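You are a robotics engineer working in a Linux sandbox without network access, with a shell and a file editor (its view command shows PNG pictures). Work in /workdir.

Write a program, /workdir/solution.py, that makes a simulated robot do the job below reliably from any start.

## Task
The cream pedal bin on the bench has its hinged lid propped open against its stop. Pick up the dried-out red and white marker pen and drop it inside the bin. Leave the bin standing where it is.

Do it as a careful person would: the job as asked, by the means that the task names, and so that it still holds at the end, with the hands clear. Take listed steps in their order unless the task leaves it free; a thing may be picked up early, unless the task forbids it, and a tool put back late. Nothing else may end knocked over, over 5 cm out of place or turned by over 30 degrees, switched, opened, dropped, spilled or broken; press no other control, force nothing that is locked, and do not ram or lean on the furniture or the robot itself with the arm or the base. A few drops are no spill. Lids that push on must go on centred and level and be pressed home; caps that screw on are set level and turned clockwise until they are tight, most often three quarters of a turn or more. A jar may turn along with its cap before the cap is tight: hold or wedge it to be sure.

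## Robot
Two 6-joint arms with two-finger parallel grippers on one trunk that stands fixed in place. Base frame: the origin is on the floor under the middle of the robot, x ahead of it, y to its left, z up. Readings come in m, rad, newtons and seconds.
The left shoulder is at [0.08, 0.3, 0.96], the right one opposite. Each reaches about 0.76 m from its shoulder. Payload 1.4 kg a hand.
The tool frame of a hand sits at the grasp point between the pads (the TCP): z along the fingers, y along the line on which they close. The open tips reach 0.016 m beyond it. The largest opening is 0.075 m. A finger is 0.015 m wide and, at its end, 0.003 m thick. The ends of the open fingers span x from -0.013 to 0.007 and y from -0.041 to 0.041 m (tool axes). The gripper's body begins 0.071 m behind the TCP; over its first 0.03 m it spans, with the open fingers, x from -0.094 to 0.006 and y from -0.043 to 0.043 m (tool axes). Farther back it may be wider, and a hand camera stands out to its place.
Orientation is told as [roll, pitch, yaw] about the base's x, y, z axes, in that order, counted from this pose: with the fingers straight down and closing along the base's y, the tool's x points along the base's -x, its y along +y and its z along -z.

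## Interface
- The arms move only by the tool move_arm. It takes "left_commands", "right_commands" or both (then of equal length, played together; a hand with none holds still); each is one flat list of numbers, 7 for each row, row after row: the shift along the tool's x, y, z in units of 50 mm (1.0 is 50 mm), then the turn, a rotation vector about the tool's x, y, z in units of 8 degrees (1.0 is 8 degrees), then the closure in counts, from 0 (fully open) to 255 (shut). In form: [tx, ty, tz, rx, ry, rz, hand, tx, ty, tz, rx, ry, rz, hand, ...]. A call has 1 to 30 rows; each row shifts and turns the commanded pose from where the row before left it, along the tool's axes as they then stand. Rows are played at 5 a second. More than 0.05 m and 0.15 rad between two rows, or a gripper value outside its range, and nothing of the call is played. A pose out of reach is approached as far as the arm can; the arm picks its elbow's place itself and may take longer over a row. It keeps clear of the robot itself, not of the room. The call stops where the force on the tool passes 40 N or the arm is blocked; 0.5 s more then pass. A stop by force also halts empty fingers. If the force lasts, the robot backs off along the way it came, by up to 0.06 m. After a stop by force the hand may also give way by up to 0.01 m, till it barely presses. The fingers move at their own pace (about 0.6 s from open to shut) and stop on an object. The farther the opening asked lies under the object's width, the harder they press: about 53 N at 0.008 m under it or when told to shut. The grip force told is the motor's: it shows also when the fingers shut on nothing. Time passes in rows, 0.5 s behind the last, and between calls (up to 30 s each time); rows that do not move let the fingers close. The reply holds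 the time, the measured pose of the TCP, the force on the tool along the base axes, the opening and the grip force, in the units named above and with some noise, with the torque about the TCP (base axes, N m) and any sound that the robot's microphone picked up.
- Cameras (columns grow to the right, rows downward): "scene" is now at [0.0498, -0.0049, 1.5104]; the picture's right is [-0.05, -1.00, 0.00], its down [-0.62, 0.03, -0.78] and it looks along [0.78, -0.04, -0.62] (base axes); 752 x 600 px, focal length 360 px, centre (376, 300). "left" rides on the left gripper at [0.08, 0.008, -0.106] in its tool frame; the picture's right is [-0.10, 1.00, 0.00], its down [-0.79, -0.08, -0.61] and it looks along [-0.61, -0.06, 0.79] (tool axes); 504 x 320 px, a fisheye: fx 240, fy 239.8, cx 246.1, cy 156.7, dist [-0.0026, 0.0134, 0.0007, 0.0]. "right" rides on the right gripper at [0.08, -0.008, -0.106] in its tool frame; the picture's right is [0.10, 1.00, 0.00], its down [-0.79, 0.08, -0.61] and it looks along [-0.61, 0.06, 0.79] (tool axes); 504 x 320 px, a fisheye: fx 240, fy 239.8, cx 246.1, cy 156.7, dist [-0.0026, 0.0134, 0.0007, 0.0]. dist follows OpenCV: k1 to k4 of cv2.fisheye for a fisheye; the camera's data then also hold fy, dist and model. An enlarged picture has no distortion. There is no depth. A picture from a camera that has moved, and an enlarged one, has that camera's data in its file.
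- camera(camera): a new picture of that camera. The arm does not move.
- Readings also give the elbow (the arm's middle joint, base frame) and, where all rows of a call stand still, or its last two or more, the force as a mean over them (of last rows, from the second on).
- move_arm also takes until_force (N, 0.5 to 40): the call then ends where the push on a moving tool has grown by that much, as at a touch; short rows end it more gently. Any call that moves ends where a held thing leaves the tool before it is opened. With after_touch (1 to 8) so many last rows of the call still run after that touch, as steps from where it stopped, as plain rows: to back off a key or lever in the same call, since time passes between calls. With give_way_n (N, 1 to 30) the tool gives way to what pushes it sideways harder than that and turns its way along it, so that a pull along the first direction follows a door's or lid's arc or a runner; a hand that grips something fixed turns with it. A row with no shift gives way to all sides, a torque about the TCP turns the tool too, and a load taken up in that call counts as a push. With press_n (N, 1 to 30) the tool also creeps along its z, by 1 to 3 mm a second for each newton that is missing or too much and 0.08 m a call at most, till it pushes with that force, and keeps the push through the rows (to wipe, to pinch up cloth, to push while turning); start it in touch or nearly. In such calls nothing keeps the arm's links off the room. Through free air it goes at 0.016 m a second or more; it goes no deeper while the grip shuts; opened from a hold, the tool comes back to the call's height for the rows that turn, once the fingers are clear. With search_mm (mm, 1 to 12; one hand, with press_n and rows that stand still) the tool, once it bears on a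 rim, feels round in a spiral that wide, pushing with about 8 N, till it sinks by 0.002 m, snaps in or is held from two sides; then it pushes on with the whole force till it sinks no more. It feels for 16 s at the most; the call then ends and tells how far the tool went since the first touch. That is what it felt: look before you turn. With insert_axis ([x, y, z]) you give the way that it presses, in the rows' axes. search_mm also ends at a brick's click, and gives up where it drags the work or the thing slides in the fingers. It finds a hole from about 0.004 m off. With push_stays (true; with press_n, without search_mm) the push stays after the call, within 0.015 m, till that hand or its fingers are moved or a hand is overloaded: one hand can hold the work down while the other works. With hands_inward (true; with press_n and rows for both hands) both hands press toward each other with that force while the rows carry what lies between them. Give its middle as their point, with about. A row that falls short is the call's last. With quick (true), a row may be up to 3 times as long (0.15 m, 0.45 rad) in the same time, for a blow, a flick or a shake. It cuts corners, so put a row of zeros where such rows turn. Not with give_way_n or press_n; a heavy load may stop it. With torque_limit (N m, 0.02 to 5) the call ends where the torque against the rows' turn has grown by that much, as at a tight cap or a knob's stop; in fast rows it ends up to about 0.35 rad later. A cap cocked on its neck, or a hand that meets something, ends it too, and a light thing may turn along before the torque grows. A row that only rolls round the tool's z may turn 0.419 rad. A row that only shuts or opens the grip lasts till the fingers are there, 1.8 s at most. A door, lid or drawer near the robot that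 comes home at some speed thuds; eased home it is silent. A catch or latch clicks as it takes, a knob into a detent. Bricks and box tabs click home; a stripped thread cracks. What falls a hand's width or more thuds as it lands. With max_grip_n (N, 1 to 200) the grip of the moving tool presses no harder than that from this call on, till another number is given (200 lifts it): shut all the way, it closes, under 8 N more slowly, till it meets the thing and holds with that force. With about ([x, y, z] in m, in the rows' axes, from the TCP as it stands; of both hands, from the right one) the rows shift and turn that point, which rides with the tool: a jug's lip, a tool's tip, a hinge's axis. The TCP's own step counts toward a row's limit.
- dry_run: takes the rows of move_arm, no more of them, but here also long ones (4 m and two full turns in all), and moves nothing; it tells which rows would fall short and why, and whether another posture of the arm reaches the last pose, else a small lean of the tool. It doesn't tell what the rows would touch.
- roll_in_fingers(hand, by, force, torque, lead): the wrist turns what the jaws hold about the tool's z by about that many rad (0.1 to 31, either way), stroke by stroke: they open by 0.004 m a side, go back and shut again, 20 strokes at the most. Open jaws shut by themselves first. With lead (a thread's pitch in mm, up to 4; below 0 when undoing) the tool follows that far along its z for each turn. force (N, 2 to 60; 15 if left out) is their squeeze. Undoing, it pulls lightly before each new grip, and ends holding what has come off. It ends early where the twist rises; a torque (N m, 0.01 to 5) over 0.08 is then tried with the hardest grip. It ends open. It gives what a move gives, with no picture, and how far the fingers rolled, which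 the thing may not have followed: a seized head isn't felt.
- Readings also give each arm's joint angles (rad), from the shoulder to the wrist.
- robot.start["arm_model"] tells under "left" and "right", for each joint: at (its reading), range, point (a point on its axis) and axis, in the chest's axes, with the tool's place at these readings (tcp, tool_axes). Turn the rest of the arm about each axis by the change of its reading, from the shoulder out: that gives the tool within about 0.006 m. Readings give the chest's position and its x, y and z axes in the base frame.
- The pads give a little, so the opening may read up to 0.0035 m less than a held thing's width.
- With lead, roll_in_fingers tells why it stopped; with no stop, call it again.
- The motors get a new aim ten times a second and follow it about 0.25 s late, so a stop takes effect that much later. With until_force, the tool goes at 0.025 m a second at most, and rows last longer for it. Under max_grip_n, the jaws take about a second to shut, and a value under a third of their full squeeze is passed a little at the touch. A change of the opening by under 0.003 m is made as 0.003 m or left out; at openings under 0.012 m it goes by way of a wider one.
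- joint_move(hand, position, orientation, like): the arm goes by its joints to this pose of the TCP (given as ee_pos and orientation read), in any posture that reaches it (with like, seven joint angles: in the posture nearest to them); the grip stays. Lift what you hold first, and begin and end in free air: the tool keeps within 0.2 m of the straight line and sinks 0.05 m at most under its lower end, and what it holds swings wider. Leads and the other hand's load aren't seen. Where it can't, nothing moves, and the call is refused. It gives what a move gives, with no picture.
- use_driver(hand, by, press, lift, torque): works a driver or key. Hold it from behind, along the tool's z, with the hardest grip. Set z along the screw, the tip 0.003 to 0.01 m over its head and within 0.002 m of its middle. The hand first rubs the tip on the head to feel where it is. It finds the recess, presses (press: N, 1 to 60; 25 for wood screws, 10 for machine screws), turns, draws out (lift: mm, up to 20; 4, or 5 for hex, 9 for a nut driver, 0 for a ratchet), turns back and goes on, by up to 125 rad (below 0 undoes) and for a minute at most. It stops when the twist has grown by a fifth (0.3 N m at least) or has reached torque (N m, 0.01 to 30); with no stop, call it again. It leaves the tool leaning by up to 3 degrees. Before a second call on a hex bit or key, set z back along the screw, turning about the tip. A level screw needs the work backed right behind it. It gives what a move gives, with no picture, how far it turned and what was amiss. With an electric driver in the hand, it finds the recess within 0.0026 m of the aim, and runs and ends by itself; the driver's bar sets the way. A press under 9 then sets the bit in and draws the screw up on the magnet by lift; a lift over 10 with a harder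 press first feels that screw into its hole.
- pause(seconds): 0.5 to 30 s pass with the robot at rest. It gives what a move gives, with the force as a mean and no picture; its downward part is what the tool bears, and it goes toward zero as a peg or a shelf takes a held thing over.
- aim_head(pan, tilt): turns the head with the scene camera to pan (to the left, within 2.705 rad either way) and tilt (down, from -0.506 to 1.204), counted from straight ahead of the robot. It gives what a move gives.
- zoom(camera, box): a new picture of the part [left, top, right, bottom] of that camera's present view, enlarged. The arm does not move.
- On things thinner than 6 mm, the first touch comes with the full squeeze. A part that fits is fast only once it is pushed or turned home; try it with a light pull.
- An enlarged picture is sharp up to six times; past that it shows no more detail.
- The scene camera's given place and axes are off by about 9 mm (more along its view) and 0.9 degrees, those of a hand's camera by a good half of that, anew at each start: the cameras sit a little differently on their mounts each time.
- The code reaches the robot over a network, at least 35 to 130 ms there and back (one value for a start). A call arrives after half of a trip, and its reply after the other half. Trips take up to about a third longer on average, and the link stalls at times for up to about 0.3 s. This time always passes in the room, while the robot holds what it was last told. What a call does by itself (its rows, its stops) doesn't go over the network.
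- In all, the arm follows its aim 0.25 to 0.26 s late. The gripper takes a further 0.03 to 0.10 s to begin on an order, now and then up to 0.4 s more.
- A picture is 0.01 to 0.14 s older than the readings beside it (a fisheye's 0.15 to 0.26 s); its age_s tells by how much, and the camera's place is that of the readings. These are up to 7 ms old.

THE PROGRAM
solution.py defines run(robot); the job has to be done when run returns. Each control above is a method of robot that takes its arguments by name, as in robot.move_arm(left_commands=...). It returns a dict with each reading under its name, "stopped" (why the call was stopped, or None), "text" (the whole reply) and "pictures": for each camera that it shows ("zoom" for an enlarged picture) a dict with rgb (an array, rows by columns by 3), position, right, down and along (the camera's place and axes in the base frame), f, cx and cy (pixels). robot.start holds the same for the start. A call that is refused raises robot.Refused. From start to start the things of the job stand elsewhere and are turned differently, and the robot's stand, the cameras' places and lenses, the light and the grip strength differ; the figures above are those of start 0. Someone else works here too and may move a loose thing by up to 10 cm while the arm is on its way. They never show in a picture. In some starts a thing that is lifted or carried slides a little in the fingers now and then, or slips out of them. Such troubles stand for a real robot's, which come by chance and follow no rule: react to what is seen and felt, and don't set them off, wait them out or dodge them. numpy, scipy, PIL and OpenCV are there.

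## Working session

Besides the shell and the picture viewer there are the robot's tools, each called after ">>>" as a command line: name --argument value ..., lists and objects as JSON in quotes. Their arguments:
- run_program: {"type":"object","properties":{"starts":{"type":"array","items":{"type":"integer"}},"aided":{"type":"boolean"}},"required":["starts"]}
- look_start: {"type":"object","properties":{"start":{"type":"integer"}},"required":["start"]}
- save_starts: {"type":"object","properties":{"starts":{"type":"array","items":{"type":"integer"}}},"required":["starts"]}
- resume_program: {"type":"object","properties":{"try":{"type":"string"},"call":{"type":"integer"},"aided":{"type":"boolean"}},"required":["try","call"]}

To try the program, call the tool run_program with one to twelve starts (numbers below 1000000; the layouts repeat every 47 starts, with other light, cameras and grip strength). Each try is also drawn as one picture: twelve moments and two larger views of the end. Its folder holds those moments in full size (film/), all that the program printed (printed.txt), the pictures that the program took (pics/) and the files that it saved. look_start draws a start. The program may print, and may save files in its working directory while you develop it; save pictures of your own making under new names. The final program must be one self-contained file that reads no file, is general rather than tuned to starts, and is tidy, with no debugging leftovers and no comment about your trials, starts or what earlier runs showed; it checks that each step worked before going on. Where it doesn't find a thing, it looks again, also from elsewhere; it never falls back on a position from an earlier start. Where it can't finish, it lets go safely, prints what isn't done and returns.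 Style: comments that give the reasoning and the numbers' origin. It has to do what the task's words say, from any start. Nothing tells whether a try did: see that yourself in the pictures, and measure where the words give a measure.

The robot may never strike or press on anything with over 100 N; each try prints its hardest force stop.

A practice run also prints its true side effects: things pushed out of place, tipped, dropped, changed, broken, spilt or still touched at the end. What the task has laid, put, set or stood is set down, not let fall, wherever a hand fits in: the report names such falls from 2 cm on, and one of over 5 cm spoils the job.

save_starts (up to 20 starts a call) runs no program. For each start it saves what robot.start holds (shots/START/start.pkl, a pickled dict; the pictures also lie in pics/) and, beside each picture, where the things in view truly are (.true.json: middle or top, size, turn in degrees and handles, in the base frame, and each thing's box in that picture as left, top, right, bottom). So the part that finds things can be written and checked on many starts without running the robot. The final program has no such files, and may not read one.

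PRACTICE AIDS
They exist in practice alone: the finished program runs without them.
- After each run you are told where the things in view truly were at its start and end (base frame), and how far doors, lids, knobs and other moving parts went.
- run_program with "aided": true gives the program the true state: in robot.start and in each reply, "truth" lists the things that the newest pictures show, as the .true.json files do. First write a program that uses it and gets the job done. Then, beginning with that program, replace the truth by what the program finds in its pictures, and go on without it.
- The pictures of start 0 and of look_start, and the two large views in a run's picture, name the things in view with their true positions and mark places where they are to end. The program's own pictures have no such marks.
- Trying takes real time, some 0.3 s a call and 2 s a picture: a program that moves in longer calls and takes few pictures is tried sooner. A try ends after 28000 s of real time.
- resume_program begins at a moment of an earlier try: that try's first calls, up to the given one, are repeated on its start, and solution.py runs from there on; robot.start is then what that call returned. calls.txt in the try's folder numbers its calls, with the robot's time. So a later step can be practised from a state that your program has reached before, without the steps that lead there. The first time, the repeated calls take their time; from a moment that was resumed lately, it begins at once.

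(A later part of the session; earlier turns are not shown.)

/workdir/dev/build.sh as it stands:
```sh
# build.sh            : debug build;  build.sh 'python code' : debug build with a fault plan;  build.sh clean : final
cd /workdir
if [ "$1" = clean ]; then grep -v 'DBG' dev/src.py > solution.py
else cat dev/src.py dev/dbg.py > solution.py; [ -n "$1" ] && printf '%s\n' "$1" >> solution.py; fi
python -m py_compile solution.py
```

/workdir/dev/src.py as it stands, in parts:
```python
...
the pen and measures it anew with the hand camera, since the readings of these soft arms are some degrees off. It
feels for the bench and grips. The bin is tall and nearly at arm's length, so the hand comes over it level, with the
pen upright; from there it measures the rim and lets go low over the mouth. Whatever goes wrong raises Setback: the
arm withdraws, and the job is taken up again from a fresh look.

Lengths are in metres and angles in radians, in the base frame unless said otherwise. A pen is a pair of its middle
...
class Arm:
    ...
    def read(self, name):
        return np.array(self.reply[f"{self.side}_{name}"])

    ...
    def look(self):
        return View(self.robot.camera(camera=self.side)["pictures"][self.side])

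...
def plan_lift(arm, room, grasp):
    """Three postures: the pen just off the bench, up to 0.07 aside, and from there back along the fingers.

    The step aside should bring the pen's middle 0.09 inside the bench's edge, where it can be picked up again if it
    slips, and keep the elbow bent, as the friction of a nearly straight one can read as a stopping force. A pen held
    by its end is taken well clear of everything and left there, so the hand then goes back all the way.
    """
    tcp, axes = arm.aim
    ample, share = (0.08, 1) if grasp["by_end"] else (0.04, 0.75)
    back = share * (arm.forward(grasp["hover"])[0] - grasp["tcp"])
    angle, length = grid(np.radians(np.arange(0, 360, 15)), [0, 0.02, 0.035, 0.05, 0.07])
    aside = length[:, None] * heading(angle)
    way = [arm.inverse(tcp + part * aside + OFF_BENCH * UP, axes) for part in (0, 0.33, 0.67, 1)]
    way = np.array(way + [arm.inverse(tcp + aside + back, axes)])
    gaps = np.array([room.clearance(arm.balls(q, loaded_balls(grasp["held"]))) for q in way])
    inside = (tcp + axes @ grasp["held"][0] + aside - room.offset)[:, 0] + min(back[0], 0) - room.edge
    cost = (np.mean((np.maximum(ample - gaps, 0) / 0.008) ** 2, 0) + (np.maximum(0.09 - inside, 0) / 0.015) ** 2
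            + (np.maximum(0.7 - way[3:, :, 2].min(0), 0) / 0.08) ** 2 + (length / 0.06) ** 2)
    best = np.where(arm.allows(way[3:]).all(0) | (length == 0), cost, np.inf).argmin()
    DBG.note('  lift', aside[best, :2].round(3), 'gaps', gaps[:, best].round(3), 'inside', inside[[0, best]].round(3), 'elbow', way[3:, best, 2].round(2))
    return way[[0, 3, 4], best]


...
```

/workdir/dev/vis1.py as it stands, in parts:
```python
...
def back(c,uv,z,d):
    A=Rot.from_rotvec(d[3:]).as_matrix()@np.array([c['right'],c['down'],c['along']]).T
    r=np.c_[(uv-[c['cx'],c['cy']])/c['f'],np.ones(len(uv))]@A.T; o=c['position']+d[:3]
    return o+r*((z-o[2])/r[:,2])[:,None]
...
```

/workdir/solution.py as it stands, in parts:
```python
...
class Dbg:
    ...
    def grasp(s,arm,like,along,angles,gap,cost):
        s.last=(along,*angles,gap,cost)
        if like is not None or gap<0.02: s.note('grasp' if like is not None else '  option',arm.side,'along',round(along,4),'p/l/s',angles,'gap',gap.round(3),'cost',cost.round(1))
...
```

```bash
cd /workdir && sed -n 690,1021p dev/src.py
```

```text
    DBG.note('  lift', aside[best, :2].round(3), 'gaps', gaps[:, best].round(3), 'inside', inside[[0, best]].round(3), 'elbow', way[3:, best, 2].round(2))
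    return way[[0, 3, 4], best]


def plan_crossing(arm, room, held, headroom):
    """Two postures with the hand as level as the reach allows and the pen's lower end headroom above the rim: beside
    the bin, and swung over its near side, where the camera is 0.195 from the axis and so sees the whole rim.
    """
    middle = room.bin + room.offset
    azimuth = bearing(middle - arm.base)
    ends = held[0] + np.outer([-PEN_HALF, PEN_HALF], held[1])
    for pitch in np.radians(np.arange(0, 41, 2.5)):
        axes = turn("ZY", azimuth, np.pi / 2 - pitch)
        tcp = middle - (0.195 + axes @ HAND_CAMERA @ heading(azimuth)) * heading(azimuth)
        tcp[2] = RIM_Z + headroom + max(-(ends @ axes[2]).min(), 0.035)
        over = arm.inverse(tcp, axes)
        if arm.allows(over):
            swing = arm.outward * (BIN_RADIUS + 0.095) / norm((tcp - arm.base)[:2])
            return over + [swing, 0, 0, 0, 0, 0], over
    raise Setback("the bin is out of reach")


def plan_drop(arm, room, held, leeway):
    """The posture to let go in: the pen 0.06 inside the mouth's edge and as low as can be, with the hand about leeway
    clear of the rim. The hand stays near level about its own axis, or the pen would lie on a finger as they open.
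    """
    middle = room.bin + room.offset
    azimuth = bearing(middle - arm.base)
    short, height, pitch, roll = grid(np.arange(0.03, 0.101, 0.005), np.arange(0.03, 0.101, 0.005),
                                      np.radians(np.arange(-10, 31, 2.5)), np.radians([-20, 0, 20]))
    axes = turn("ZYZ", azimuth, np.pi / 2 - pitch, roll)
    tcp = middle - short[:, None] * heading(azimuth) + (RIM_Z + height[:, None]) * UP
    q = arm.inverse(tcp, axes)
    fit = arm.allows(q)
    if not fit.any():
        raise Setback("the bin is out of reach")
    q, tcp, axes, roll = q[fit], tcp[fit], axes[fit], roll[fit]

    load, start = loaded_balls(held, OPENING), arm.inverse(*arm.aim)
    way = [start + part * (q - start) for part in (0.5, 0.75, 1)]
    gap = np.min([room.clearance(arm.balls(postures, load), hollow=True) for postures in way], 0)
    centre, axis = tcp + axes @ held[0], axes @ held[1]
    lower_end = centre - PEN_HALF * np.sign(axis[:, 2:]) * axis
    margin = MOUTH_RADIUS - np.maximum(norm((centre - middle)[:, :2]), norm((lower_end - middle)[:, :2]))
    above = centre[:, 2] - middle[2] - RIM_Z
    cost = ((np.maximum(0.06 - margin, 0) / 0.015) ** 2 + (np.maximum(leeway - gap, 0) / 0.008) ** 2
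            + (roll / 0.6) ** 2 + (above / 0.1) ** 2 + (np.maximum(above - 0.09, 0) / 0.01) ** 2)
    k = cost.argmin()
    DBG.note('drop D', norm((middle - arm.base)[:2]).round(3), 'margin', margin[k].round(3), 'gap', gap[k].round(3), 'above', above[k].round(3), 'roll/pitch', np.degrees([roll[k], np.arcsin(axes[k, 2, 2])]))
    if margin[k] < PEN_RADIUS + 0.005 or gap[k] < 0.005:
        raise Setback("the pen cannot be brought well over the bin's mouth")
    return q[k]


# ---------------------------------------------------------------- the job

class Job:
    # For the left arm: swung outward and raised, short of the bench and out of the scene camera's way.
    PARKED = np.array([0.8, 0.2, 1.5, 1.15, 0.0, 0.0])
    ATTEMPTS = 10
    # Heights of the pen's lower end over the rim, by the readings. The outstretched hand may truly be 0.04 lower, so
    # it crosses at the first, and comes down a step only while its camera is still too high to see the rim.
    HEADROOMS = (0.065, 0.045, 0.025, 0.005)

    def __init__(self, robot):
        self.robot = robot
        self.left, self.right = Arm(robot, "left"), Arm(robot, "right")
        self.arm = self.left
        self.unmoved = {self.left, self.right}
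        self.scene = self.room = self.grasp = None
        self.way_out = None  # where the hand goes first when it leaves the pen or the bin
        self.tried = []  # the grasps so far
        self.surveyed = np.full(3, np.inf)  # where the pen was last looked for
        self.over_bin = self.landed = False

    def park(self, arm):
        parked = self.PARKED * [arm.outward, 1, 1, 1, 1, 1]
        first = arm in self.unmoved
        if first:  # the fingertips begin near the bench's edge and at about its height
            self.unmoved.remove(arm)
            arm.shift(0.09 * UP)
        if first or self.room is None:
            arm.follow([parked])
        elif norm(arm.inverse(*arm.aim) - parked) > 0.01:
            arm.follow(route(arm, self.room, parked, hand_balls(arm.opening)))
        arm.realign()

    def back_out(self):
        goal, self.way_out = self.way_out, None
        if goal is not None:
            self.arm.follow([goal], step=0.015)

    def withdraw(self):
        """From any state to a parked, empty hand. A pen that is still held is laid back where it was taken from.
        Fingers that shut on nothing stay shut, since opening them on the bench shoves the hand sideways.
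        """
        arm = self.arm
        if arm.opening == 0 and arm.read("grip_width") > 0.003 and not arm.holds_pen():
            arm.let_go(self.grasp["opening"])
        self.back_out()
        if arm.holds_pen():
            self.over_bin = False
            arm.follow(route(arm, self.room, self.grasp["hover"], loaded_balls(self.grasp["held"]), carrying=True))
            self.way_out = self.grasp["hover"]
            arm.shift(self.grasp["tcp"] - 0.005 * UP - arm.aim[0], step=0.006)
            arm.let_go(self.grasp["opening"])
            self.back_out()
        self.park(arm)

    def scene_view(self):
        return View(self.robot.camera(camera="scene")["pictures"]["scene"])

    def locate_bin(self):
        """A view, the bin's axis in it and the camera's error; if need be with both arms aside and the head turned."""
        pan, tilt = self.robot.start["head pan, tilt"]
        for glance in (None, 0.0, 0.4, -0.4):
            if glance is not None:
                self.park(self.right)
                self.robot.aim_head(pan=pan + glance, tilt=tilt)
            view = self.scene_view()
            found = find_bin(view)
            found = DBG.hide('bin', found)
            if found is not None:
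                return view, *found
        raise Setback("the bin was not found")

    def survey(self):
        """Map the bench anew and return the pen, or None. A pen that points away shows only a speck of its far end,
        so the bench on either side of the bin is also looked at enlarged, 2.5 times.
        """
        view, middle, error = self.locate_bin()
        self.scene = view.nudged(error)
        pen = pen_from_scene(self.scene)
        size = np.array(view.grey.shape[::-1])
        for side in (0.25, -0.25):
            if pen is None:
                corner = np.clip(view.project(middle + [0, side, BENCH_Z]) - 0.2 * size, 0, 0.6 * size)
                box = np.r_[corner, corner + 0.4 * size].round().astype(int).tolist()
                pen = pen_from_scene(View(self.robot.zoom(camera="scene", box=box)["pictures"]["zoom"]).nudged(error))
        pen = DBG.hide('pen', pen)
        pen and DBG.note('survey', DBG.err('pedal bin', middle), 'pen', pen[0][:2], DBG.err('marker pen', pen[0]))
        self.room = Room(self.scene, middle, pen)
        return pen

    def search(self):
        """Look for the pen from elsewhere: with the other arm out of the way, and with each hand's camera toward the
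        bin, ahead and outward. From a little before and above the bench's edge, it sees all of the bench in reach.
        """
        for arm in (self.left, self.right):
            if arm in self.unmoved:
                self.park(arm)
                pen = self.survey()
                if pen is not None:
                    return pen
            self.arm = arm
            for azimuth in np.array([-0.3, 0.1, 0.5]) * arm.outward:
                tcp = arm.base + (self.room.edge - 0.1) * heading(azimuth)
                lookout = arm.inverse(np.r_[tcp[:2], BENCH_Z + 0.17], turn("ZY", azimuth, np.pi - 0.45))
                DBG.note('  lookout', lookout, arm.allows(lookout), self.room.clearance(arm.balls(lookout, hand_balls(MAX_OPENING))))
                if arm.allows(lookout) and self.room.clearance(arm.balls(lookout, hand_balls(MAX_OPENING))) > 0.03:
                    arm.opening = MAX_OPENING
                    arm.follow(route(arm, self.room, lookout, hand_balls(MAX_OPENING)))
                    pen = pen_from_hand(arm.look(), arm.pose()[0])
                    pen and DBG.note('  seen', len(DBG.log) - 1, pen[0][:2], DBG.err('marker pen', pen[0]))
                    pen = DBG.hide('lookout', pen)
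                    if pen is not None:
                        self.room = Room(self.scene, self.room.bin, pen, doubt=0.03)
                        return pen
            self.park(arm)
        return None

    def sight(self, pen, tolerance):
        """The pen as the hand camera sees it. If that is further off than errors explain, it has been moved."""
        view = self.arm.look()
        seen = pen_from_hand(view, self.arm.pose()[0]) or pen_from_end(view, pen)
        if seen is None or norm(seen[0] - pen[0]) > tolerance or seen[1] @ pen[1] < np.cos(np.radians(16)):
            DBG.note('  sight', len(DBG.log) - 1, seen and seen[0][:2], 'moved', DBG.err('marker pen', pen[0]))
            raise Setback("the pen is no longer where it was seen")
        return seen

    def feel_for_bench(self, expected):
        """Press down in small steps until the hand no longer follows: 0.01 of lag is a touch of some 5 N. The force
        reading is too full of friction to tell that. A touch a pen's thickness too high is not the bench, and with
        none the fingers are past the bench's edge, so the readings have to do.
        """
        arm = self.arm
        for _ in range(4):
            before = arm.pose()[0][2]
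            arm.shift(-0.005 * UP)
            if arm.pose()[0][2] > max(before - 0.002, arm.aim[0][2] + 0.009):
                break
        else:
            arm.shift((expected - 0.005 - arm.aim[0][2]) * UP)
        DBG.note('  bench', _, ((arm.pose()[0][2] - expected) * 1e3).round(1), 'pressed', ((arm.pose()[0] - arm.aim[0]) * 1e3).round(0), 'F', arm.read('contact_force')[2])
        if arm.pose()[0][2] > expected + 1.5 * PEN_RADIUS:
            raise Setback("a fingertip came down on something")

    def check_grip(self):
        if not self.arm.holds_pen():
            raise Setback("the pen is not in the fingers")

    def grip(self, pen):
        room = self.room
        arm = self.left if pen[0][1] > room.bin[1] else self.right
        if arm is not self.arm:
            self.park(self.arm)
            self.arm = arm
            self.park(arm)
        grasp = cheapest(*(plan_grasp(arm, room, pen, by_end, self.tried) for by_end in (False, True)))
        self.tried.append(grasp)
        arm.opening = OPENING
        arm.follow(route(arm, room, grasp["hover"], hand_balls(MAX_OPENING)))

        # The scene camera and the arm are each some 0.02 off, and by the same amount for the things round the pen.
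        # Where two surveys in turn agree, the pen has not been moved, and a larger difference is their error too.
        before, self.surveyed = self.surveyed, pen[0]
        seen = self.sight(pen, tolerance=0.06 if norm(pen[0] - before) < 0.01 else 0.04)
        room.offset = seen[0] - pen[0]
        self.grasp = grasp = cheapest(plan_grasp(arm, room, seen, grasp["by_end"], self.tried[:-1], like=grasp["q"]))
        # The arm's error changes with its posture, so the last look is from just over the pen.
        self.way_out = grasp["hover"]
        arm.follow([grasp["hover"], grasp["close"]], step=0.015)
        grasp["tcp"] = grasp["tcp"] + self.sight(seen, tolerance=0.02)[0] - seen[0]

        # A leaning hand's lower finger touches early and rises as it shuts, so the hand sinks by that much meanwhile.
        arm.opening = grasp["opening"]
        sink = abs(grasp["axes"][2, 1]) * (arm.opening / 2 - PEN_RADIUS)
        arm.shift(grasp["tcp"] + (sink - 0.005) * UP - arm.aim[0], step=0.008)
        self.feel_for_bench(grasp["tcp"][2] + sink)
        tcp, axes = arm.aim
        arm.play([(tcp - sink * min(k / 4, 1) * UP, axes) for k in range(1, 9)],
                 openings=[*np.linspace(arm.opening, 2 * PEN_RADIUS, 5)[1:], 0, 0, 0, 0])
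        self.check_grip()

    def draw_out(self):
        """Draw the pen into the open by its end, and lay it down there for a better grip."""
        *way, self.way_out = plan_lift(self.arm, self.room, self.grasp)
        DBG.phase('drag')
        self.arm.follow(way, step=0.01)
        self.arm.shift(-OFF_BENCH * UP, step=0.005)
        DBG.note('  dragged w', self.arm.read('grip_width'))
        self.arm.let_go(OPENING)

    def lift(self):
        arm, grasp = self.arm, self.grasp
        way = plan_lift(arm, self.room, grasp)
        self.way_out = way[-1]
        DBG.phase('lift')
        arm.follow(way, step=0.015)
        self.way_out = None
        self.check_grip()
        # If much less of the pen sticks out than planned, it has swung round or is held by its very end. The picture
        # may deceive, though, so it is laid back for a better grip only while there are attempts to spare.
        held = pen_in_fingers(arm.look(), *arm.pose(), grasp["held"])
        held = DBG.hide('held', held)
        DBG.held(self, grasp["held"], held)
        if (held is None or held[0][0] < grasp["held"][0][0] - 0.012) and len(self.tried) <= self.ATTEMPTS / 2:
            raise Setback("the pen sits badly in the fingers")

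    def deliver(self):
        arm, room, held = self.arm, self.room, self.grasp["held"]
        beside, _ = plan_crossing(arm, room, held, self.HEADROOMS[0])
        DBG.phase('carry')
        arm.follow(route(arm, room, beside, loaded_balls(held), carrying=True))
        self.check_grip()

        # The bin is light enough to be dragged without a stop by force, so it is crossed only on fresh looks: the
        # pen may have slid in the fingers, and someone may have moved the bin.
        held = pen_in_fingers(arm.look(), *arm.pose(), held) or held
        DBG.held(self, self.grasp["held"], held)
        found = find_bin(self.scene_view())
        if found is not None and norm(found[0] - room.bin) > 0.02:
            DBG.note('  bin again', found and ((found[0] - room.bin) * 1e3).round(0)[:2])
            room.bin = found[0]
        beside, over = plan_crossing(arm, room, held, self.HEADROOMS[0])
        DBG.phase('swing')
        arm.follow([beside, over], step=0.02)
        self.check_grip()
        self.way_out, self.over_bin = over, True

        leeway = 0.045  # for the rim as the scene camera saw it; the hand's own view of it needs less
        for headroom in self.HEADROOMS:
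            if headroom < self.HEADROOMS[0]:
                arm.follow([plan_crossing(arm, room, held, headroom)[1]], step=0.01)
            view = arm.look()
            held = pen_in_fingers(view, *arm.pose(), held) or held
            rim = rim_from_hand(view, room.bin + room.offset)
            if rim is not None: DBG.note('  rim', headroom, len(DBG.log) - 1, ((rim - room.bin - room.offset) * 1e3).round(0))
            if rim is not None and norm(rim - room.bin - room.offset) < 0.07:
                room, leeway = room.shifted(rim - room.bin), 0.032
                break
        DBG.phase('drop')
        arm.follow([plan_drop(arm, room, held, leeway)], step=0.01)
        self.check_grip()
        DBG.drop(self, held, room.bin + room.offset)
        arm.let_go(OPENING)
        self.landed = "thud" in str(arm.reply.get("heard"))

    def run(self):
        """Returns None once the pen is in the bin, else why it is not.

        No camera can see the bin's bottom. The pen counts as inside when it left the hand over the mouth and is
        not on the bench; unless it was heard to land, the bench is searched with all cameras first.
        """
        trouble = "it still lies on the bench"
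        for attempt in range(self.ATTEMPTS + 1):
            try:
                self.withdraw()
                pen = self.survey()
                if pen is None and not self.landed:
                    pen = self.search()
                if pen is None:
                    return None if self.over_bin else "it is nowhere to be seen"
                self.over_bin = self.landed = False
                if attempt < self.ATTEMPTS:
                    self.grip(pen)
                    if self.grasp["by_end"]:
                        self.draw_out()
                    else:
                        self.lift()
                        self.deliver()
            except (Setback, self.robot.Refused) as why:
                trouble = str(why)
                print(f"Starting afresh: {trouble}.")
        return trouble


def run(robot):
    robot = DBG.wrap(robot)
    trouble = Job(robot).run()
    DBG.save()
    print("The pen is in the bin." if trouble is None else f"Not done: the pen has not been put in the bin; {trouble}.")
```

```bash
cd /workdir && python - <<'EOF'
p='dev/src.py'
s=open(p).read()
old='''    inside = (tcp + axes @ grasp["held"][0] + aside - room.offset)[:, 0] + min(back[0], 0) - room.edge
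'''
new='''    drift = 0 if grasp["by_end"] else min(back[0], 0)
    inside = (tcp + axes @ grasp["held"][0] + aside - room.offset)[:, 0] + drift - room.edge
'''
assert s.count(old)==1
s=s.replace(old,new)
old='''feels for the bench and grips. The bin is tall and nearly at arm's length, so the hand comes over it level, with the
pen upright; from there it measures the rim and lets go low over the mouth. Whatever goes wrong raises Setback: the
arm withdraws, and the job is taken up again from a fresh look.
'''
new='''feels for the bench and grips; a pen that lies too close beside something is first drawn into the open by its end.
The bin is tall and nearly at arm's length, so the hand comes over it level, with the pen upright; from there it
measures the rim and lets go low over the mouth. Whatever goes wrong raises Setback: the arm withdraws, and the job
is taken up again from a fresh look.
'''
assert s.count(old)==1
s=s.replace(old,new)
open(p,'w').write(s)
EOF
sh dev/build.sh clean; grep -c DBG solution.py; wc -l solution.py; awk 'length>120{print FILENAME": "FNR": "length}' solution.py; python -m pyflakes solution.py 2>&1 | head; python -m pycodestyle --max-line-length=120 solution.py 2>&1 | head; grep -n -i -E 'start [0-9]|trial|earlier|run 0|debug|todo' solution.py; ls; ls tries 2>/dev/null | tail -5
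```

```text
0
991 solution.py
python3.13: No module named pyflakes
python3.13: No module named pycodestyle
__pycache__
dev
pics
runs
shots
solution.py
start0
```

```bash
cd /workdir && python - <<'EOF'
import ast,re
src=open('solution.py').read()
tree=ast.parse(src)
# unused module-level names / functions / methods / locals
names=set()
for n in ast.walk(tree):
    if isinstance(n,(ast.FunctionDef,ast.ClassDef)): names.add(n.name)
    if isinstance(n,ast.Name) and isinstance(n.ctx,ast.Store): names.add(n.id)
    if isinstance(n,ast.Attribute) and isinstance(n.ctx,ast.Store): names.add(n.attr)
for nm in sorted(names):
    if len(re.findall(r'\b'+re.escape(nm)+r'\b',src))<2: print('once:',nm)
for f in ast.walk(tree):
    if isinstance(f,ast.FunctionDef):
        st={n.id for n in ast.walk(f) if isinstance(n,ast.Name) and isinstance(n.ctx,ast.Store)}|{a.arg for a in f.args.args}
        ld={n.id for n in ast.walk(f) if isinstance(n,ast.Name) and isinstance(n.ctx,ast.Load)}
        u=st-ld-{'_','self'}
        if u: print(f.name,u)
EOF
```

```text
(no output)
```

>>> run_program --starts '[980,982,959,984,940,945,950,955,964,968,973,977]' --aided false

```text
start 980: the program ran to its end; ended at 49 s after 27 calls; force stops 0; side effects: none; picture: runs/035_start980/film.png
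truly, at the start (base frame, m): marker pen middle [0.517, 0.083, 0.869], turned 26.0 degrees; pedal bin middle [0.6, -0.116, 1.032], turned -86.0 degrees; pedal middle [0.45, -0.126, 0.899], turned to -0.0 degrees (shut 0.0, open 6.0); rubber stamp middle [0.581, 0.295, 0.899], turned -90.0 degrees; cash drawer middle [0.617, 0.12, 0.749], slid to 0.0 (shut 0.0, open 0.27); butter cracker box middle [0.778, 0.357, 0.966], turned 84.0 degrees; chicken cracker box middle [0.774, 0.155, 0.927], turned 95.0 degrees; left bench cupboard door middle [0.499, -0.341, 0.486], turned to 0.0 degrees (shut 0.0, open 108.0); flap middle [0.774, 0.155, 0.994], turned to -0.0 degrees (shut 0.0, open 170.0); flap middle [0.778, 0.357, 1.072], turned to -0.0 degrees (shut 0.0, open 170.0); stock card middle [0.825, -0.36, 0.86], turned -93.0 degrees
truly, at the end (base frame, m): marker pen middle [0.622, -0.133, 0.893], turned -39.0 degrees; pedal bin middle [0.6, -0.116, 1.032], turned -86.0 degrees; pedal middle [0.45, -0.126, 0.899], turned to -0.0 degrees (shut 0.0, open 6.0); rubber stamp middle [0.581, 0.295, 0.899], turned -90.0 degrees; left bench cupboard door middle [0.499, -0.341, 0.486], turned to 0.0 degrees (shut 0.0, open 108.0); stock card middle [0.825, -0.36, 0.86], turned -93.0 degrees
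truly, parts that move: pedal turns from 0 (shut) to 6 (open) degrees: -0 at the start, -0 to -0 on the way, -0 at the end; cash drawer slides from 0 (shut) to 270 (open) mm: 0 at the start, 0 to 0 on the way, 0 at the end; left bench cupboard door turns from 0 (shut) to 108 (open) degrees: 0 at the start, 0 to 0 on the way, 0 at the end; flap turns from 0 (shut) to 170 (open) degrees: -0 at the start, -0 to -0 on the way, -0 at the end; flap turns from 0 (shut) to 170 (open) degrees: -0 at the start, -0 to -0 on the way, -0 at the end; flap turns from 0 (shut) to 170 (open) degrees: -0 at the start, -0 to -0 on the way, -0 at the end; void key slides from 0 (shut) to 3 (open) mm: -0 at the start, -0 to -0 on the way, -0 at the end; pedal bin lid turns from 0 (shut) to 94 (open) degrees: 94 at the start, 94 to 94 on the way, 94 at the end
The pen is in the bin.

start 982: the program ran to its end; ended at 43 s after 25 calls; force stops 0; side effects: none; picture: runs/035_start982/film.png
truly, at the start (base frame, m): marker pen middle [0.612, 0.02, 0.869], turned -177.0 degrees; pedal bin middle [0.63, -0.162, 1.032], turned -86.0 degrees; pedal middle [0.48, -0.174, 0.899], turned to -0.0 degrees (shut 0.0, open 6.0); rubber stamp middle [0.631, 0.295, 0.899], turned -90.0 degrees; cash drawer middle [0.667, 0.12, 0.749], slid to 0.0 (shut 0.0, open 0.27); left bench cupboard door middle [0.549, -0.341, 0.486], turned to 0.0 degrees (shut 0.0, open 108.0); butter cracker box middle [0.828, 0.357, 0.966], turned 84.0 degrees; ink pad lid middle [0.833, -0.225, 0.876], turned to -0.0 degrees (shut 0.0, open 180.0); ink pad middle [0.834, -0.225, 0.865], turned -90.0 degrees
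truly, at the end (base frame, m): marker pen middle [0.655, -0.184, 0.894], turned 140.0 degrees; pedal bin middle [0.63, -0.162, 1.032], turned -86.0 degrees; pedal middle [0.48, -0.174, 0.899], turned to -0.0 degrees (shut 0.0, open 6.0); rubber stamp middle [0.631, 0.295, 0.899], turned -90.0 degrees; left bench cupboard door middle [0.549, -0.341, 0.486], turned to 0.0 degrees (shut 0.0, open 108.0)
truly, parts that move: pedal turns from 0 (shut) to 6 (open) degrees: -0 at the start, -0 to -0 on the way, -0 at the end; cash drawer slides from 0 (shut) to 270 (open) mm: 0 at the start, 0 to 0 on the way, 0 at the end; left bench cupboard door turns from 0 (shut) to 108 (open) degrees: 0 at the start, 0 to 0 on the way, 0 at the end; ink pad lid turns from 0 (shut) to 180 (open) degrees: -0 at the start, -0 to -0 on the way, -0 at the end; flap turns from 0 (shut) to 170 (open) degrees: -0 at the start, -0 to -0 on the way, -0 at the end; flap turns from 0 (shut) to 170 (open) degrees: -0 at the start, -0 to -0 on the way, -0 at the end; flap turns from 0 (shut) to 170 (open) degrees: -0 at the start, -0 to -0 on the way, -0 at the end; void key slides from 0 (shut) to 3 (open) mm: -0 at the start, -0 to -0 on the way, -0 at the end
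The pen is in the bin.

start 959: the program ran to its end; ended at 87 s after 49 calls; force stops 0; side effects: none; picture: runs/035_start959/film.png
truly, at the start (base frame, m): marker pen middle [0.49, 0.186, 0.869], turned -119.0 degrees; pedal bin middle [0.621, -0.125, 1.032], turned -90.0 degrees; rubber stamp middle [0.581, 0.295, 0.899], turned -90.0 degrees; pedal middle [0.471, -0.125, 0.899], turned to -0.0 degrees (shut 0.0, open 6.0); cash drawer middle [0.617, 0.12, 0.749], slid to 0.0 (shut 0.0, open 0.27); butter cracker box middle [0.778, 0.357, 0.966], turned 84.0 degrees; chicken cracker box middle [0.774, 0.155, 0.927], turned 95.0 degrees; left bench cupboard door middle [0.499, -0.341, 0.486], turned to 0.0 degrees (shut 0.0, open 108.0); flap middle [0.774, 0.155, 0.994], turned to -0.0 degrees (shut 0.0, open 170.0); flap middle [0.778, 0.357, 1.072], turned to -0.0 degrees (shut 0.0, open 170.0); stock card middle [0.825, -0.36, 0.86], turned -93.0 degrees
truly, at the end (base frame, m): marker pen middle [0.588, -0.098, 0.892], turned 127.0 degrees; pedal bin middle [0.621, -0.125, 1.032], turned -90.0 degrees; pedal middle [0.471, -0.125, 0.899], turned to -0.0 degrees (shut 0.0, open 6.0); rubber stamp middle [0.581, 0.295, 0.899], turned -90.0 degrees; left bench cupboard door middle [0.499, -0.341, 0.486], turned to 0.0 degrees (shut 0.0, open 108.0); stock card middle [0.825, -0.36, 0.86], turned -93.0 degrees
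truly, parts that move: pedal turns from 0 (shut) to 6 (open) degrees: -0 at the start, -0 to -0 on the way, -0 at the end; cash drawer slides from 0 (shut) to 270 (open) mm: 0 at the start, 0 to 0 on the way, 0 at the end; left bench cupboard door turns from 0 (shut) to 108 (open) degrees: 0 at the start, 0 to 0 on the way, 0 at the end; flap turns from 0 (shut) to 170 (open) degrees: -0 at the start, -0 to -0 on the way, -0 at the end; flap turns from 0 (shut) to 170 (open) degrees: -0 at the start, -0 to -0 on the way, -0 at the end; flap turns from 0 (shut) to 170 (open) degrees: -0 at the start, -0 to -0 on the way, -0 at the end; void key slides from 0 (shut) to 3 (open) mm: -0 at the start, -0 to -0 on the way, -0 at the end; clear key slides from 0 (shut) to 3 (open) mm: -0 at the start, -0 to -0 on the way, -0 at the end
Starting afresh: the pen is no longer where it was seen.
Starting afresh: the arm was stopped (stopped in row 7 (left hand): the held thing left the tool; the commanded pose is now the measured one).
The pen is in the bin.

start 984: the program ran to its end; ended at 49 s after 27 calls; force stops 0; side effects: none; picture: runs/035_start984/film.png
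truly, at the start (base frame, m): marker pen middle [0.463, 0.179, 0.869], turned 49.0 degrees; pedal bin middle [0.571, -0.125, 1.032], turned -90.0 degrees; rubber stamp middle [0.531, 0.295, 0.899], turned -90.0 degrees; pedal middle [0.421, -0.125, 0.899], turned to -0.0 degrees (shut 0.0, open 6.0); cash drawer middle [0.567, 0.12, 0.749], slid to 0.0 (shut 0.0, open 0.27); butter cracker box middle [0.728, 0.357, 0.966], turned 84.0 degrees; chicken cracker box middle [0.724, 0.155, 0.927], turned 95.0 degrees; flap middle [0.724, 0.155, 0.994], turned to -0.0 degrees (shut 0.0, open 170.0); flap middle [0.728, 0.357, 1.072], turned to -0.0 degrees (shut 0.0, open 170.0); stock card middle [0.775, -0.36, 0.86], turned -93.0 degrees; left bench cupboard door middle [0.449, -0.341, 0.486], turned to 0.0 degrees (shut 0.0, open 108.0); graham cracker box middle [0.818, 0.327, 0.955], turned 94.0 degrees; saltine cracker box middle [0.766, 0.509, 0.983], turned -89.0 degrees; coin middle [0.79, -0.11, 0.861], turned 160.0 degrees; bench scale tare button middle [0.714, -0.605, 0.879], slid to -0.0 (shut 0.0, open 0.002)
truly, at the end (base frame, m): marker pen middle [0.596, -0.165, 0.892], turned -42.0 degrees; pedal bin middle [0.571, -0.125, 1.032], turned -90.0 degrees; pedal middle [0.421, -0.125, 0.899], turned to -0.0 degrees (shut 0.0, open 6.0); rubber stamp middle [0.531, 0.295, 0.899], turned -90.0 degrees; stock card middle [0.775, -0.36, 0.86], turned -93.0 degrees; left bench cupboard door middle [0.449, -0.341, 0.486], turned to 0.0 degrees (shut 0.0, open 108.0); bench scale tare button middle [0.714, -0.605, 0.879], slid to -0.0 (shut 0.0, open 0.002)
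truly, parts that move: pedal turns from 0 (shut) to 6 (open) degrees: -0 at the start, -0 to -0 on the way, -0 at the end; cash drawer slides from 0 (shut) to 270 (open) mm: 0 at the start, 0 to 0 on the way, 0 at the end; flap turns from 0 (shut) to 170 (open) degrees: -0 at the start, -0 to -0 on the way, -0 at the end; flap turns from 0 (shut) to 170 (open) degrees: -0 at the start, -0 to -0 on the way, -0 at the end; left bench cupboard door turns from 0 (shut) to 108 (open) degrees: 0 at the start, 0 to 0 on the way, 0 at the end; bench scale tare button slides from 0 (shut) to 2 (open) mm: -0 at the start, -0 to -0 on the way, -0 at the end; flap turns from 0 (shut) to 170 (open) degrees: -0 at the start, -0 to -0 on the way, -0 at the end; void key slides from 0 (shut) to 3 (open) mm: -0 at the start, -0 to -0 on the way, -0 at the end
The pen is in the bin.

start 940: the program ran to its end; ended at 49 s after 30 calls; force stops 0; side effects: none; picture: runs/035_start940/film.png
truly, at the start (base frame, m): marker pen middle [0.634, 0.236, 0.869], turned 144.0 degrees; pedal bin middle [0.671, -0.075, 1.032], turned -90.0 degrees; rubber stamp middle [0.631, 0.345, 0.899], turned -90.0 degrees; pedal middle [0.521, -0.075, 0.899], turned to -0.0 degrees (shut 0.0, open 6.0); cash drawer middle [0.667, 0.17, 0.749], slid to 0.0 (shut 0.0, open 0.27); left bench cupboard door middle [0.549, -0.291, 0.486], turned to 0.0 degrees (shut 0.0, open 108.0); chicken cracker box middle [0.824, 0.205, 0.927], turned 95.0 degrees
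truly, at the end (base frame, m): marker pen middle [0.695, -0.093, 0.893], turned 152.0 degrees; pedal bin middle [0.671, -0.075, 1.032], turned -90.0 degrees; pedal middle [0.521, -0.075, 0.899], turned to -0.0 degrees (shut 0.0, open 6.0); rubber stamp middle [0.631, 0.345, 0.899], turned -90.0 degrees; left bench cupboard door middle [0.549, -0.291, 0.486], turned to 0.0 degrees (shut 0.0, open 108.0)
truly, parts that move: pedal turns from 0 (shut) to 6 (open) degrees: -0 at the start, -0 to -0 on the way, -0 at the end; cash drawer slides from 0 (shut) to 270 (open) mm: 0 at the start, 0 to 0 on the way, 0 at the end; left bench cupboard door turns from 0 (shut) to 108 (open) degrees: 0 at the start, 0 to 0 on the way, 0 at the end; flap turns from 0 (shut) to 170 (open) degrees: -0 at the start, -0 to -0 on the way, -0 at the end; flap turns from 0 (shut) to 170 (open) degrees: -0 at the start, -0 to -0 on the way, -0 at the end; flap turns from 0 (shut) to 170 (open) degrees: -0 at the start, -0 to -0 on the way, -0 at the end; flap turns from 0 (shut) to 170 (open) degrees: -0 at the start, -0 to -0 on the way, -0 at the end; flap turns from 0 (shut) to 170 (open) degrees: -0 at the start, -0 to -0 on the way, -0 at the end
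The pen is in the bin.

start 945: the program ran to its end; ended at 43 s after 27 calls; force stops 0; side effects: none; picture: runs/035_start945/film.png
truly, at the start (base frame, m): marker pen middle [0.631, 0.147, 0.869], turned -45.0 degrees; pedal bin middle [0.671, -0.125, 1.032], turned -90.0 degrees; pedal middle [0.521, -0.125, 0.899], turned to -0.0 degrees (shut 0.0, open 6.0); rubber stamp middle [0.631, 0.295, 0.899], turned -90.0 degrees; cash drawer middle [0.667, 0.12, 0.749], slid to 0.0 (shut 0.0, open 0.27); left bench cupboard door middle [0.549, -0.341, 0.486], turned to 0.0 degrees (shut 0.0, open 108.0); butter cracker box middle [0.828, 0.357, 0.966], turned 84.0 degrees
truly, at the end (base frame, m): marker pen middle [0.66, -0.167, 0.892], turned -60.0 degrees; pedal bin middle [0.671, -0.125, 1.032], turned -90.0 degrees; pedal middle [0.521, -0.125, 0.899], turned to -0.0 degrees (shut 0.0, open 6.0); rubber stamp middle [0.631, 0.295, 0.899], turned -90.0 degrees; left bench cupboard door middle [0.549, -0.341, 0.486], turned to 0.0 degrees (shut 0.0, open 108.0)
truly, parts that move: pedal turns from 0 (shut) to 6 (open) degrees: -0 at the start, -0 to -0 on the way, -0 at the end; cash drawer slides from 0 (shut) to 270 (open) mm: 0 at the start, 0 to 0 on the way, 0 at the end; left bench cupboard door turns from 0 (shut) to 108 (open) degrees: 0 at the start, 0 to 0 on the way, 0 at the end; flap turns from 0 (shut) to 170 (open) degrees: -0 at the start, -0 to -0 on the way, -0 at the end; flap turns from 0 (shut) to 170 (open) degrees: -0 at the start, -0 to -0 on the way, -0 at the end; flap turns from 0 (shut) to 170 (open) degrees: -0 at the start, -0 to -0 on the way, -0 at the end; void key slides from 0 (shut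) to 3 (open) mm: -0 at the start, -0 to -0 on the way, -0 at the end; pedal bin lid turns from 0 (shut) to 94 (open) degrees: 94 at the start, 94 to 94 on the way, 94 at the end
The pen is in the bin.

start 950: the program ran to its end; ended at 116 s after 68 calls; force stops 0; side effects: none; picture: runs/035_start950/film.png
truly, at the start (base frame, m): marker pen middle [0.459, 0.223, 0.869], turned -27.0 degrees; pedal bin middle [0.571, -0.075, 1.032], turned -90.0 degrees; pedal middle [0.421, -0.075, 0.899], turned to -0.0 degrees (shut 0.0, open 6.0); rubber stamp middle [0.531, 0.345, 0.899], turned -90.0 degrees; cash drawer middle [0.567, 0.17, 0.749], slid to 0.0 (shut 0.0, open 0.27); stock card middle [0.775, -0.31, 0.86], turned -93.0 degrees; left bench cupboard door middle [0.449, -0.291, 0.486], turned to 0.0 degrees (shut 0.0, open 108.0); bench scale tare button middle [0.714, -0.555, 0.879], slid to -0.0 (shut 0.0, open 0.002); chicken cracker box middle [0.724, 0.205, 0.927], turned 95.0 degrees; butter cracker box middle [0.728, 0.407, 0.966], turned 84.0 degrees; flap middle [0.724, 0.205, 0.994], turned to -0.0 degrees (shut 0.0, open 170.0)
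truly, at the end (base frame, m): marker pen middle [0.602, -0.109, 0.892], turned 139.0 degrees; pedal bin middle [0.571, -0.075, 1.032], turned -90.0 degrees; rubber stamp middle [0.531, 0.345, 0.899], turned -90.0 degrees; bench scale tare button middle [0.714, -0.555, 0.879], slid to -0.0 (shut 0.0, open 0.002)
truly, parts that move: pedal turns from 0 (shut) to 6 (open) degrees: -0 at the start, -0 to -0 on the way, -0 at the end; cash drawer slides from 0 (shut) to 270 (open) mm: 0 at the start, 0 to 0 on the way, 0 at the end; left bench cupboard door turns from 0 (shut) to 108 (open) degrees: 0 at the start, 0 to 0 on the way, 0 at the end; bench scale tare button slides from 0 (shut) to 2 (open) mm: -0 at the start, -0 to -0 on the way, -0 at the end; flap turns from 0 (shut) to 170 (open) degrees: -0 at the start, -0 to -0 on the way, -0 at the end; flap turns from 0 (shut) to 170 (open) degrees: -0 at the start, -0 to -0 on the way, -0 at the end; flap turns from 0 (shut) to 170 (open) degrees: -0 at the start, -0 to -0 on the way, -0 at the end; flap turns from 0 (shut) to 170 (open) degrees: -0 at the start, -0 to -0 on the way, -0 at the end
Starting afresh: the arm was stopped (stopped in row 9 (left hand): the held thing left the tool; the commanded pose is now the measured one).
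Starting afresh: the arm was stopped (stopped in row 13 (left hand): the held thing left the tool; the commanded pose is now the measured one).
The pen is in the bin.

start 955: the program ran to its end; ended at 48 s after 31 calls; force stops 0; side effects: none; picture: runs/035_start955/film.png
truly, at the start (base frame, m): marker pen middle [0.527, 0.135, 0.869], turned 0.0 degrees; pedal bin middle [0.571, -0.075, 1.032], turned -90.0 degrees; rubber stamp middle [0.531, 0.345, 0.899], turned -90.0 degrees; pedal middle [0.421, -0.075, 0.899], turned to -0.0 degrees (shut 0.0, open 6.0); cash drawer middle [0.567, 0.17, 0.749], slid to 0.0 (shut 0.0, open 0.27); chicken cracker box middle [0.724, 0.205, 0.927], turned 95.0 degrees; butter cracker box middle [0.728, 0.407, 0.966], turned 84.0 degrees; flap middle [0.724, 0.205, 0.994], turned to -0.0 degrees (shut 0.0, open 170.0); stock card middle [0.775, -0.31, 0.86], turned -93.0 degrees; flap middle [0.728, 0.407, 1.072], turned to -0.0 degrees (shut 0.0, open 170.0); left bench cupboard door middle [0.449, -0.291, 0.486], turned to 0.0 degrees (shut 0.0, open 108.0); bench scale tare button middle [0.714, -0.555, 0.879], slid to -0.0 (shut 0.0, open 0.002); graham cracker box middle [0.818, 0.377, 0.955], turned 94.0 degrees
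truly, at the end (base frame, m): marker pen middle [0.59, -0.117, 0.893], turned -44.0 degrees; pedal bin middle [0.571, -0.075, 1.032], turned -90.0 degrees; pedal middle [0.421, -0.075, 0.899], turned to -0.0 degrees (shut 0.0, open 6.0); rubber stamp middle [0.531, 0.345, 0.899], turned -90.0 degrees; stock card middle [0.775, -0.31, 0.86], turned -93.0 degrees; left bench cupboard door middle [0.449, -0.291, 0.486], turned to 0.0 degrees (shut 0.0, open 108.0); bench scale tare button middle [0.714, -0.555, 0.879], slid to -0.0 (shut 0.0, open 0.002)
truly, parts that move: pedal turns from 0 (shut) to 6 (open) degrees: -0 at the start, -0 to -0 on the way, -0 at the end; cash drawer slides from 0 (shut) to 270 (open) mm: 0 at the start, 0 to 0 on the way, 0 at the end; flap turns from 0 (shut) to 170 (open) degrees: -0 at the start, -0 to -0 on the way, -0 at the end; flap turns from 0 (shut) to 170 (open) degrees: -0 at the start, -0 to -0 on the way, -0 at the end; left bench cupboard door turns from 0 (shut) to 108 (open) degrees: 0 at the start, 0 to 0 on the way, 0 at the end; bench scale tare button slides from 0 (shut) to 2 (open) mm: -0 at the start, -0 to -0 on the way, -0 at the end; flap turns from 0 (shut) to 170 (open) degrees: -0 at the start, -0 to -0 on the way, -0 at the end; clear key slides from 0 (shut) to 3 (open) mm: -0 at the start, -0 to -0 on the way, -0 at the end
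The pen is in the bin.

start 964: the program ran to its end; ended at 43 s after 26 calls; force stops 0; side effects: none; picture: runs/035_start964/film.png
truly, at the start (base frame, m): marker pen middle [0.598, 0.191, 0.869], turned -156.0 degrees; pedal bin middle [0.621, -0.125, 1.032], turned -90.0 degrees; rubber stamp middle [0.581, 0.295, 0.899], turned -90.0 degrees; pedal middle [0.471, -0.125, 0.899], turned to -0.0 degrees (shut 0.0, open 6.0); cash drawer middle [0.617, 0.12, 0.749], slid to 0.0 (shut 0.0, open 0.27); butter cracker box middle [0.778, 0.357, 0.966], turned 84.0 degrees; chicken cracker box middle [0.774, 0.155, 0.927], turned 95.0 degrees; left bench cupboard door middle [0.499, -0.341, 0.486], turned to 0.0 degrees (shut 0.0, open 108.0); flap middle [0.774, 0.155, 0.994], turned to -0.0 degrees (shut 0.0, open 170.0); flap middle [0.778, 0.357, 1.072], turned to -0.0 degrees (shut 0.0, open 170.0); stock card middle [0.825, -0.36, 0.86], turned -93.0 degrees
truly, at the end (base frame, m): marker pen middle [0.651, -0.162, 0.894], turned 139.0 degrees; pedal bin middle [0.621, -0.125, 1.032], turned -90.0 degrees; pedal middle [0.471, -0.125, 0.899], turned to -0.0 degrees (shut 0.0, open 6.0); rubber stamp middle [0.581, 0.295, 0.899], turned -90.0 degrees; left bench cupboard door middle [0.499, -0.341, 0.486], turned to 0.0 degrees (shut 0.0, open 108.0); stock card middle [0.825, -0.36, 0.86], turned -93.0 degrees
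truly, parts that move: pedal turns from 0 (shut) to 6 (open) degrees: -0 at the start, -0 to -0 on the way, -0 at the end; cash drawer slides from 0 (shut) to 270 (open) mm: 0 at the start, 0 to 0 on the way, 0 at the end; left bench cupboard door turns from 0 (shut) to 108 (open) degrees: 0 at the start, 0 to 0 on the way, 0 at the end; flap turns from 0 (shut) to 170 (open) degrees: -0 at the start, -0 to -0 on the way, -0 at the end; flap turns from 0 (shut) to 170 (open) degrees: -0 at the start, -0 to -0 on the way, -0 at the end; flap turns from 0 (shut) to 170 (open) degrees: -0 at the start, -0 to -0 on the way, -0 at the end; void key slides from 0 (shut) to 3 (open) mm: -0 at the start, -0 to -0 on the way, -0 at the end; clear key slides from 0 (shut) to 3 (open) mm: -0 at the start, -0 to -0 on the way, -0 at the end
The pen is in the bin.

start 968: the program ran to its end; ended at 48 s after 27 calls; force stops 0; side effects: none; picture: runs/035_start968/film.png
truly, at the start (base frame, m): marker pen middle [0.516, 0.158, 0.869], turned -94.0 degrees; pedal bin middle [0.621, -0.125, 1.032], turned -90.0 degrees; rubber stamp middle [0.581, 0.295, 0.899], turned -90.0 degrees; pedal middle [0.471, -0.125, 0.899], turned to -0.0 degrees (shut 0.0, open 6.0); cash drawer middle [0.617, 0.12, 0.749], slid to 0.0 (shut 0.0, open 0.27); butter cracker box middle [0.778, 0.357, 0.966], turned 84.0 degrees; chicken cracker box middle [0.774, 0.155, 0.927], turned 95.0 degrees; left bench cupboard door middle [0.499, -0.341, 0.486], turned to 0.0 degrees (shut 0.0, open 108.0); flap middle [0.774, 0.155, 0.994], turned to -0.0 degrees (shut 0.0, open 170.0); flap middle [0.778, 0.357, 1.072], turned to -0.0 degrees (shut 0.0, open 170.0); stock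 card middle [0.825, -0.36, 0.86], turned -93.0 degrees
truly, at the end (base frame, m): marker pen middle [0.578, -0.088, 0.951], turned -34.0 degrees; pedal bin middle [0.621, -0.125, 1.032], turned -90.0 degrees; pedal middle [0.471, -0.125, 0.899], turned to -0.0 degrees (shut 0.0, open 6.0); rubber stamp middle [0.581, 0.295, 0.899], turned -90.0 degrees; left bench cupboard door middle [0.499, -0.341, 0.486], turned to 0.0 degrees (shut 0.0, open 108.0); stock card middle [0.825, -0.36, 0.86], turned -93.0 degrees
truly, parts that move: pedal turns from 0 (shut) to 6 (open) degrees: -0 at the start, -0 to -0 on the way, -0 at the end; cash drawer slides from 0 (shut) to 270 (open) mm: 0 at the start, 0 to 0 on the way, 0 at the end; left bench cupboard door turns from 0 (shut) to 108 (open) degrees: 0 at the start, 0 to 0 on the way, 0 at the end; flap turns from 0 (shut) to 170 (open) degrees: -0 at the start, -0 to -0 on the way, -0 at the end; flap turns from 0 (shut) to 170 (open) degrees: -0 at the start, -0 to -0 on the way, -0 at the end; flap turns from 0 (shut) to 170 (open) degrees: -0 at the start, -0 to -0 on the way, -0 at the end; void key slides from 0 (shut) to 3 (open) mm: -0 at the start, -0 to -0 on the way, -0 at the end; pedal bin lid turns from 0 (shut) to 94 (open) degrees: 94 at the start, 94 to 94 on the way, 94 at the end
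The pen is in the bin.

start 973: the program ran to its end; ended at 88 s after 49 calls; force stops 0; side effects: none; picture: runs/035_start973/film.png
truly, at the start (base frame, m): marker pen middle [0.503, 0.067, 0.869], turned 16.0 degrees; pedal bin middle [0.521, -0.125, 1.032], turned -90.0 degrees; rubber stamp middle [0.481, 0.295, 0.899], turned -90.0 degrees; pedal middle [0.371, -0.125, 0.899], turned to -0.0 degrees (shut 0.0, open 6.0); cash drawer middle [0.517, 0.12, 0.749], slid to 0.0 (shut 0.0, open 0.27); butter cracker box middle [0.678, 0.357, 0.966], turned 84.0 degrees; chicken cracker box middle [0.674, 0.155, 0.927], turned 95.0 degrees; flap middle [0.674, 0.155, 0.994], turned to -0.0 degrees (shut 0.0, open 170.0); flap middle [0.678, 0.357, 1.072], turned to -0.0 degrees (shut 0.0, open 170.0); graham cracker box middle [0.768, 0.327, 0.955], turned 94.0 degrees; saltine cracker box middle [0.716, 0.509, 0.983], turned -89.0 degrees; flap middle [0.768, 0.327, 1.05], turned to -0.0 degrees (shut 0.0, open 170.0); coin middle [0.67, -0.11, 0.861], turned 60.0 degrees; left bench cupboard door middle [0.399, -0.341, 0.486], turned to 0.0 degrees (shut 0.0, open 108.0); stock card middle [0.725, -0.36, 0.86], turned -93.0 degrees; top bench drawer unit drawer middle [0.608, 0.64, 0.736], slid to 0.0 (shut 0.0, open 0.495)
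truly, at the end (base frame, m): marker pen middle [0.523, -0.171, 0.894], turned -60.0 degrees; pedal bin middle [0.521, -0.125, 1.032], turned -90.0 degrees; pedal middle [0.371, -0.125, 0.899], turned to -0.0 degrees (shut 0.0, open 6.0); rubber stamp middle [0.481, 0.295, 0.899], turned -90.0 degrees; left bench cupboard door middle [0.399, -0.341, 0.486], turned to 0.0 degrees (shut 0.0, open 108.0); saltine cracker box middle [0.716, 0.509, 0.983], turned -89.0 degrees; top bench drawer unit drawer middle [0.608, 0.64, 0.736], slid to 0.0 (shut 0.0, open 0.495); butter cracker box middle [0.678, 0.357, 0.966], turned 84.0 degrees; flap middle [0.678, 0.357, 1.072], turned to -0.0 degrees (shut 0.0, open 170.0); stock card middle [0.725, -0.36, 0.86], turned -93.0 degrees; flap middle [0.716, 0.509, 1.107], turned to -0.0 degrees (shut 0.0, open 170.0)
truly, parts that move: pedal turns from 0 (shut) to 6 (open) degrees: -0 at the start, -0 to -0 on the way, -0 at the end; cash drawer slides from 0 (shut) to 270 (open) mm: 0 at the start, 0 to 0 on the way, 0 at the end; flap turns from 0 (shut) to 170 (open) degrees: -0 at the start, -0 to -0 on the way, -0 at the end; flap turns from 0 (shut) to 170 (open) degrees: -0 at the start, -0 to -0 on the way, -0 at the end; flap turns from 0 (shut) to 170 (open) degrees: -0 at the start, -0 to -0 on the way, -0 at the end; left bench cupboard door turns from 0 (shut) to 108 (open) degrees: 0 at the start, 0 to 0 on the way, 0 at the end; top bench drawer unit drawer slides from 0 (shut) to 495 (open) mm: 0 at the start, 0 to 0 on the way, 0 at the end; flap turns from 0 (shut) to 170 (open) degrees: -0 at the start, -0 to -0 on the way, -0 at the end
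Starting afresh: the pen is no longer where it was seen.
Starting afresh: the arm was stopped (stopped in row 4 (left hand): the held thing left the tool; the commanded pose is now the measured one).
The pen is in the bin.

start 977: the program ran to its end; ended at 48 s after 28 calls; force stops 0; side effects: none; picture: runs/035_start977/film.png
truly, at the start (base frame, m): marker pen middle [0.504, 0.218, 0.869], turned -74.0 degrees; pedal bin middle [0.621, -0.075, 1.032], turned -90.0 degrees; rubber stamp middle [0.581, 0.345, 0.899], turned -90.0 degrees; pedal middle [0.471, -0.075, 0.899], turned to -0.0 degrees (shut 0.0, open 6.0); cash drawer middle [0.617, 0.17, 0.749], slid to 0.0 (shut 0.0, open 0.27); chicken cracker box middle [0.774, 0.205, 0.927], turned 95.0 degrees; flap middle [0.774, 0.205, 0.994], turned to -0.0 degrees (shut 0.0, open 170.0); butter cracker box middle [0.778, 0.407, 0.966], turned 84.0 degrees; left bench cupboard door middle [0.499, -0.291, 0.486], turned to 0.0 degrees (shut 0.0, open 108.0); stock card middle [0.825, -0.31, 0.86], turned -93.0 degrees; flap middle [0.778, 0.407, 1.072], turned to -0.0 degrees (shut 0.0, open 170.0); bench scale tare button middle [0.764, -0.555, 0.879], slid to -0.0 (shut 0.0, open 0.002)
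truly, at the end (base frame, m): marker pen middle [0.632, -0.118, 0.892], turned -49.0 degrees; pedal bin middle [0.621, -0.075, 1.032], turned -90.0 degrees; pedal middle [0.471, -0.075, 0.899], turned to -0.0 degrees (shut 0.0, open 6.0); rubber stamp middle [0.581, 0.345, 0.899], turned -90.0 degrees; left bench cupboard door middle [0.499, -0.291, 0.486], turned to 0.0 degrees (shut 0.0, open 108.0); stock card middle [0.825, -0.31, 0.86], turned -93.0 degrees; bench scale tare button middle [0.764, -0.555, 0.879], slid to -0.0 (shut 0.0, open 0.002)
truly, parts that move: pedal turns from 0 (shut) to 6 (open) degrees: -0 at the start, -0 to -0 on the way, -0 at the end; cash drawer slides from 0 (shut) to 270 (open) mm: 0 at the start, 0 to 0 on the way, 0 at the end; flap turns from 0 (shut) to 170 (open) degrees: -0 at the start, -0 to -0 on the way, -0 at the end; left bench cupboard door turns from 0 (shut) to 108 (open) degrees: 0 at the start, 0 to 0 on the way, 0 at the end; flap turns from 0 (shut) to 170 (open) degrees: -0 at the start, -0 to -0 on the way, -0 at the end; bench scale tare button slides from 0 (shut) to 2 (open) mm: -0 at the start, -0 to -0 on the way, -0 at the end; flap turns from 0 (shut) to 170 (open) degrees: -0 at the start, -0 to -0 on the way, -0 at the end; pedal bin lid turns from 0 (shut) to 94 (open) degrees: 94 at the start, 94 to 94 on the way, 94 at the end
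The pen is in the bin.
```

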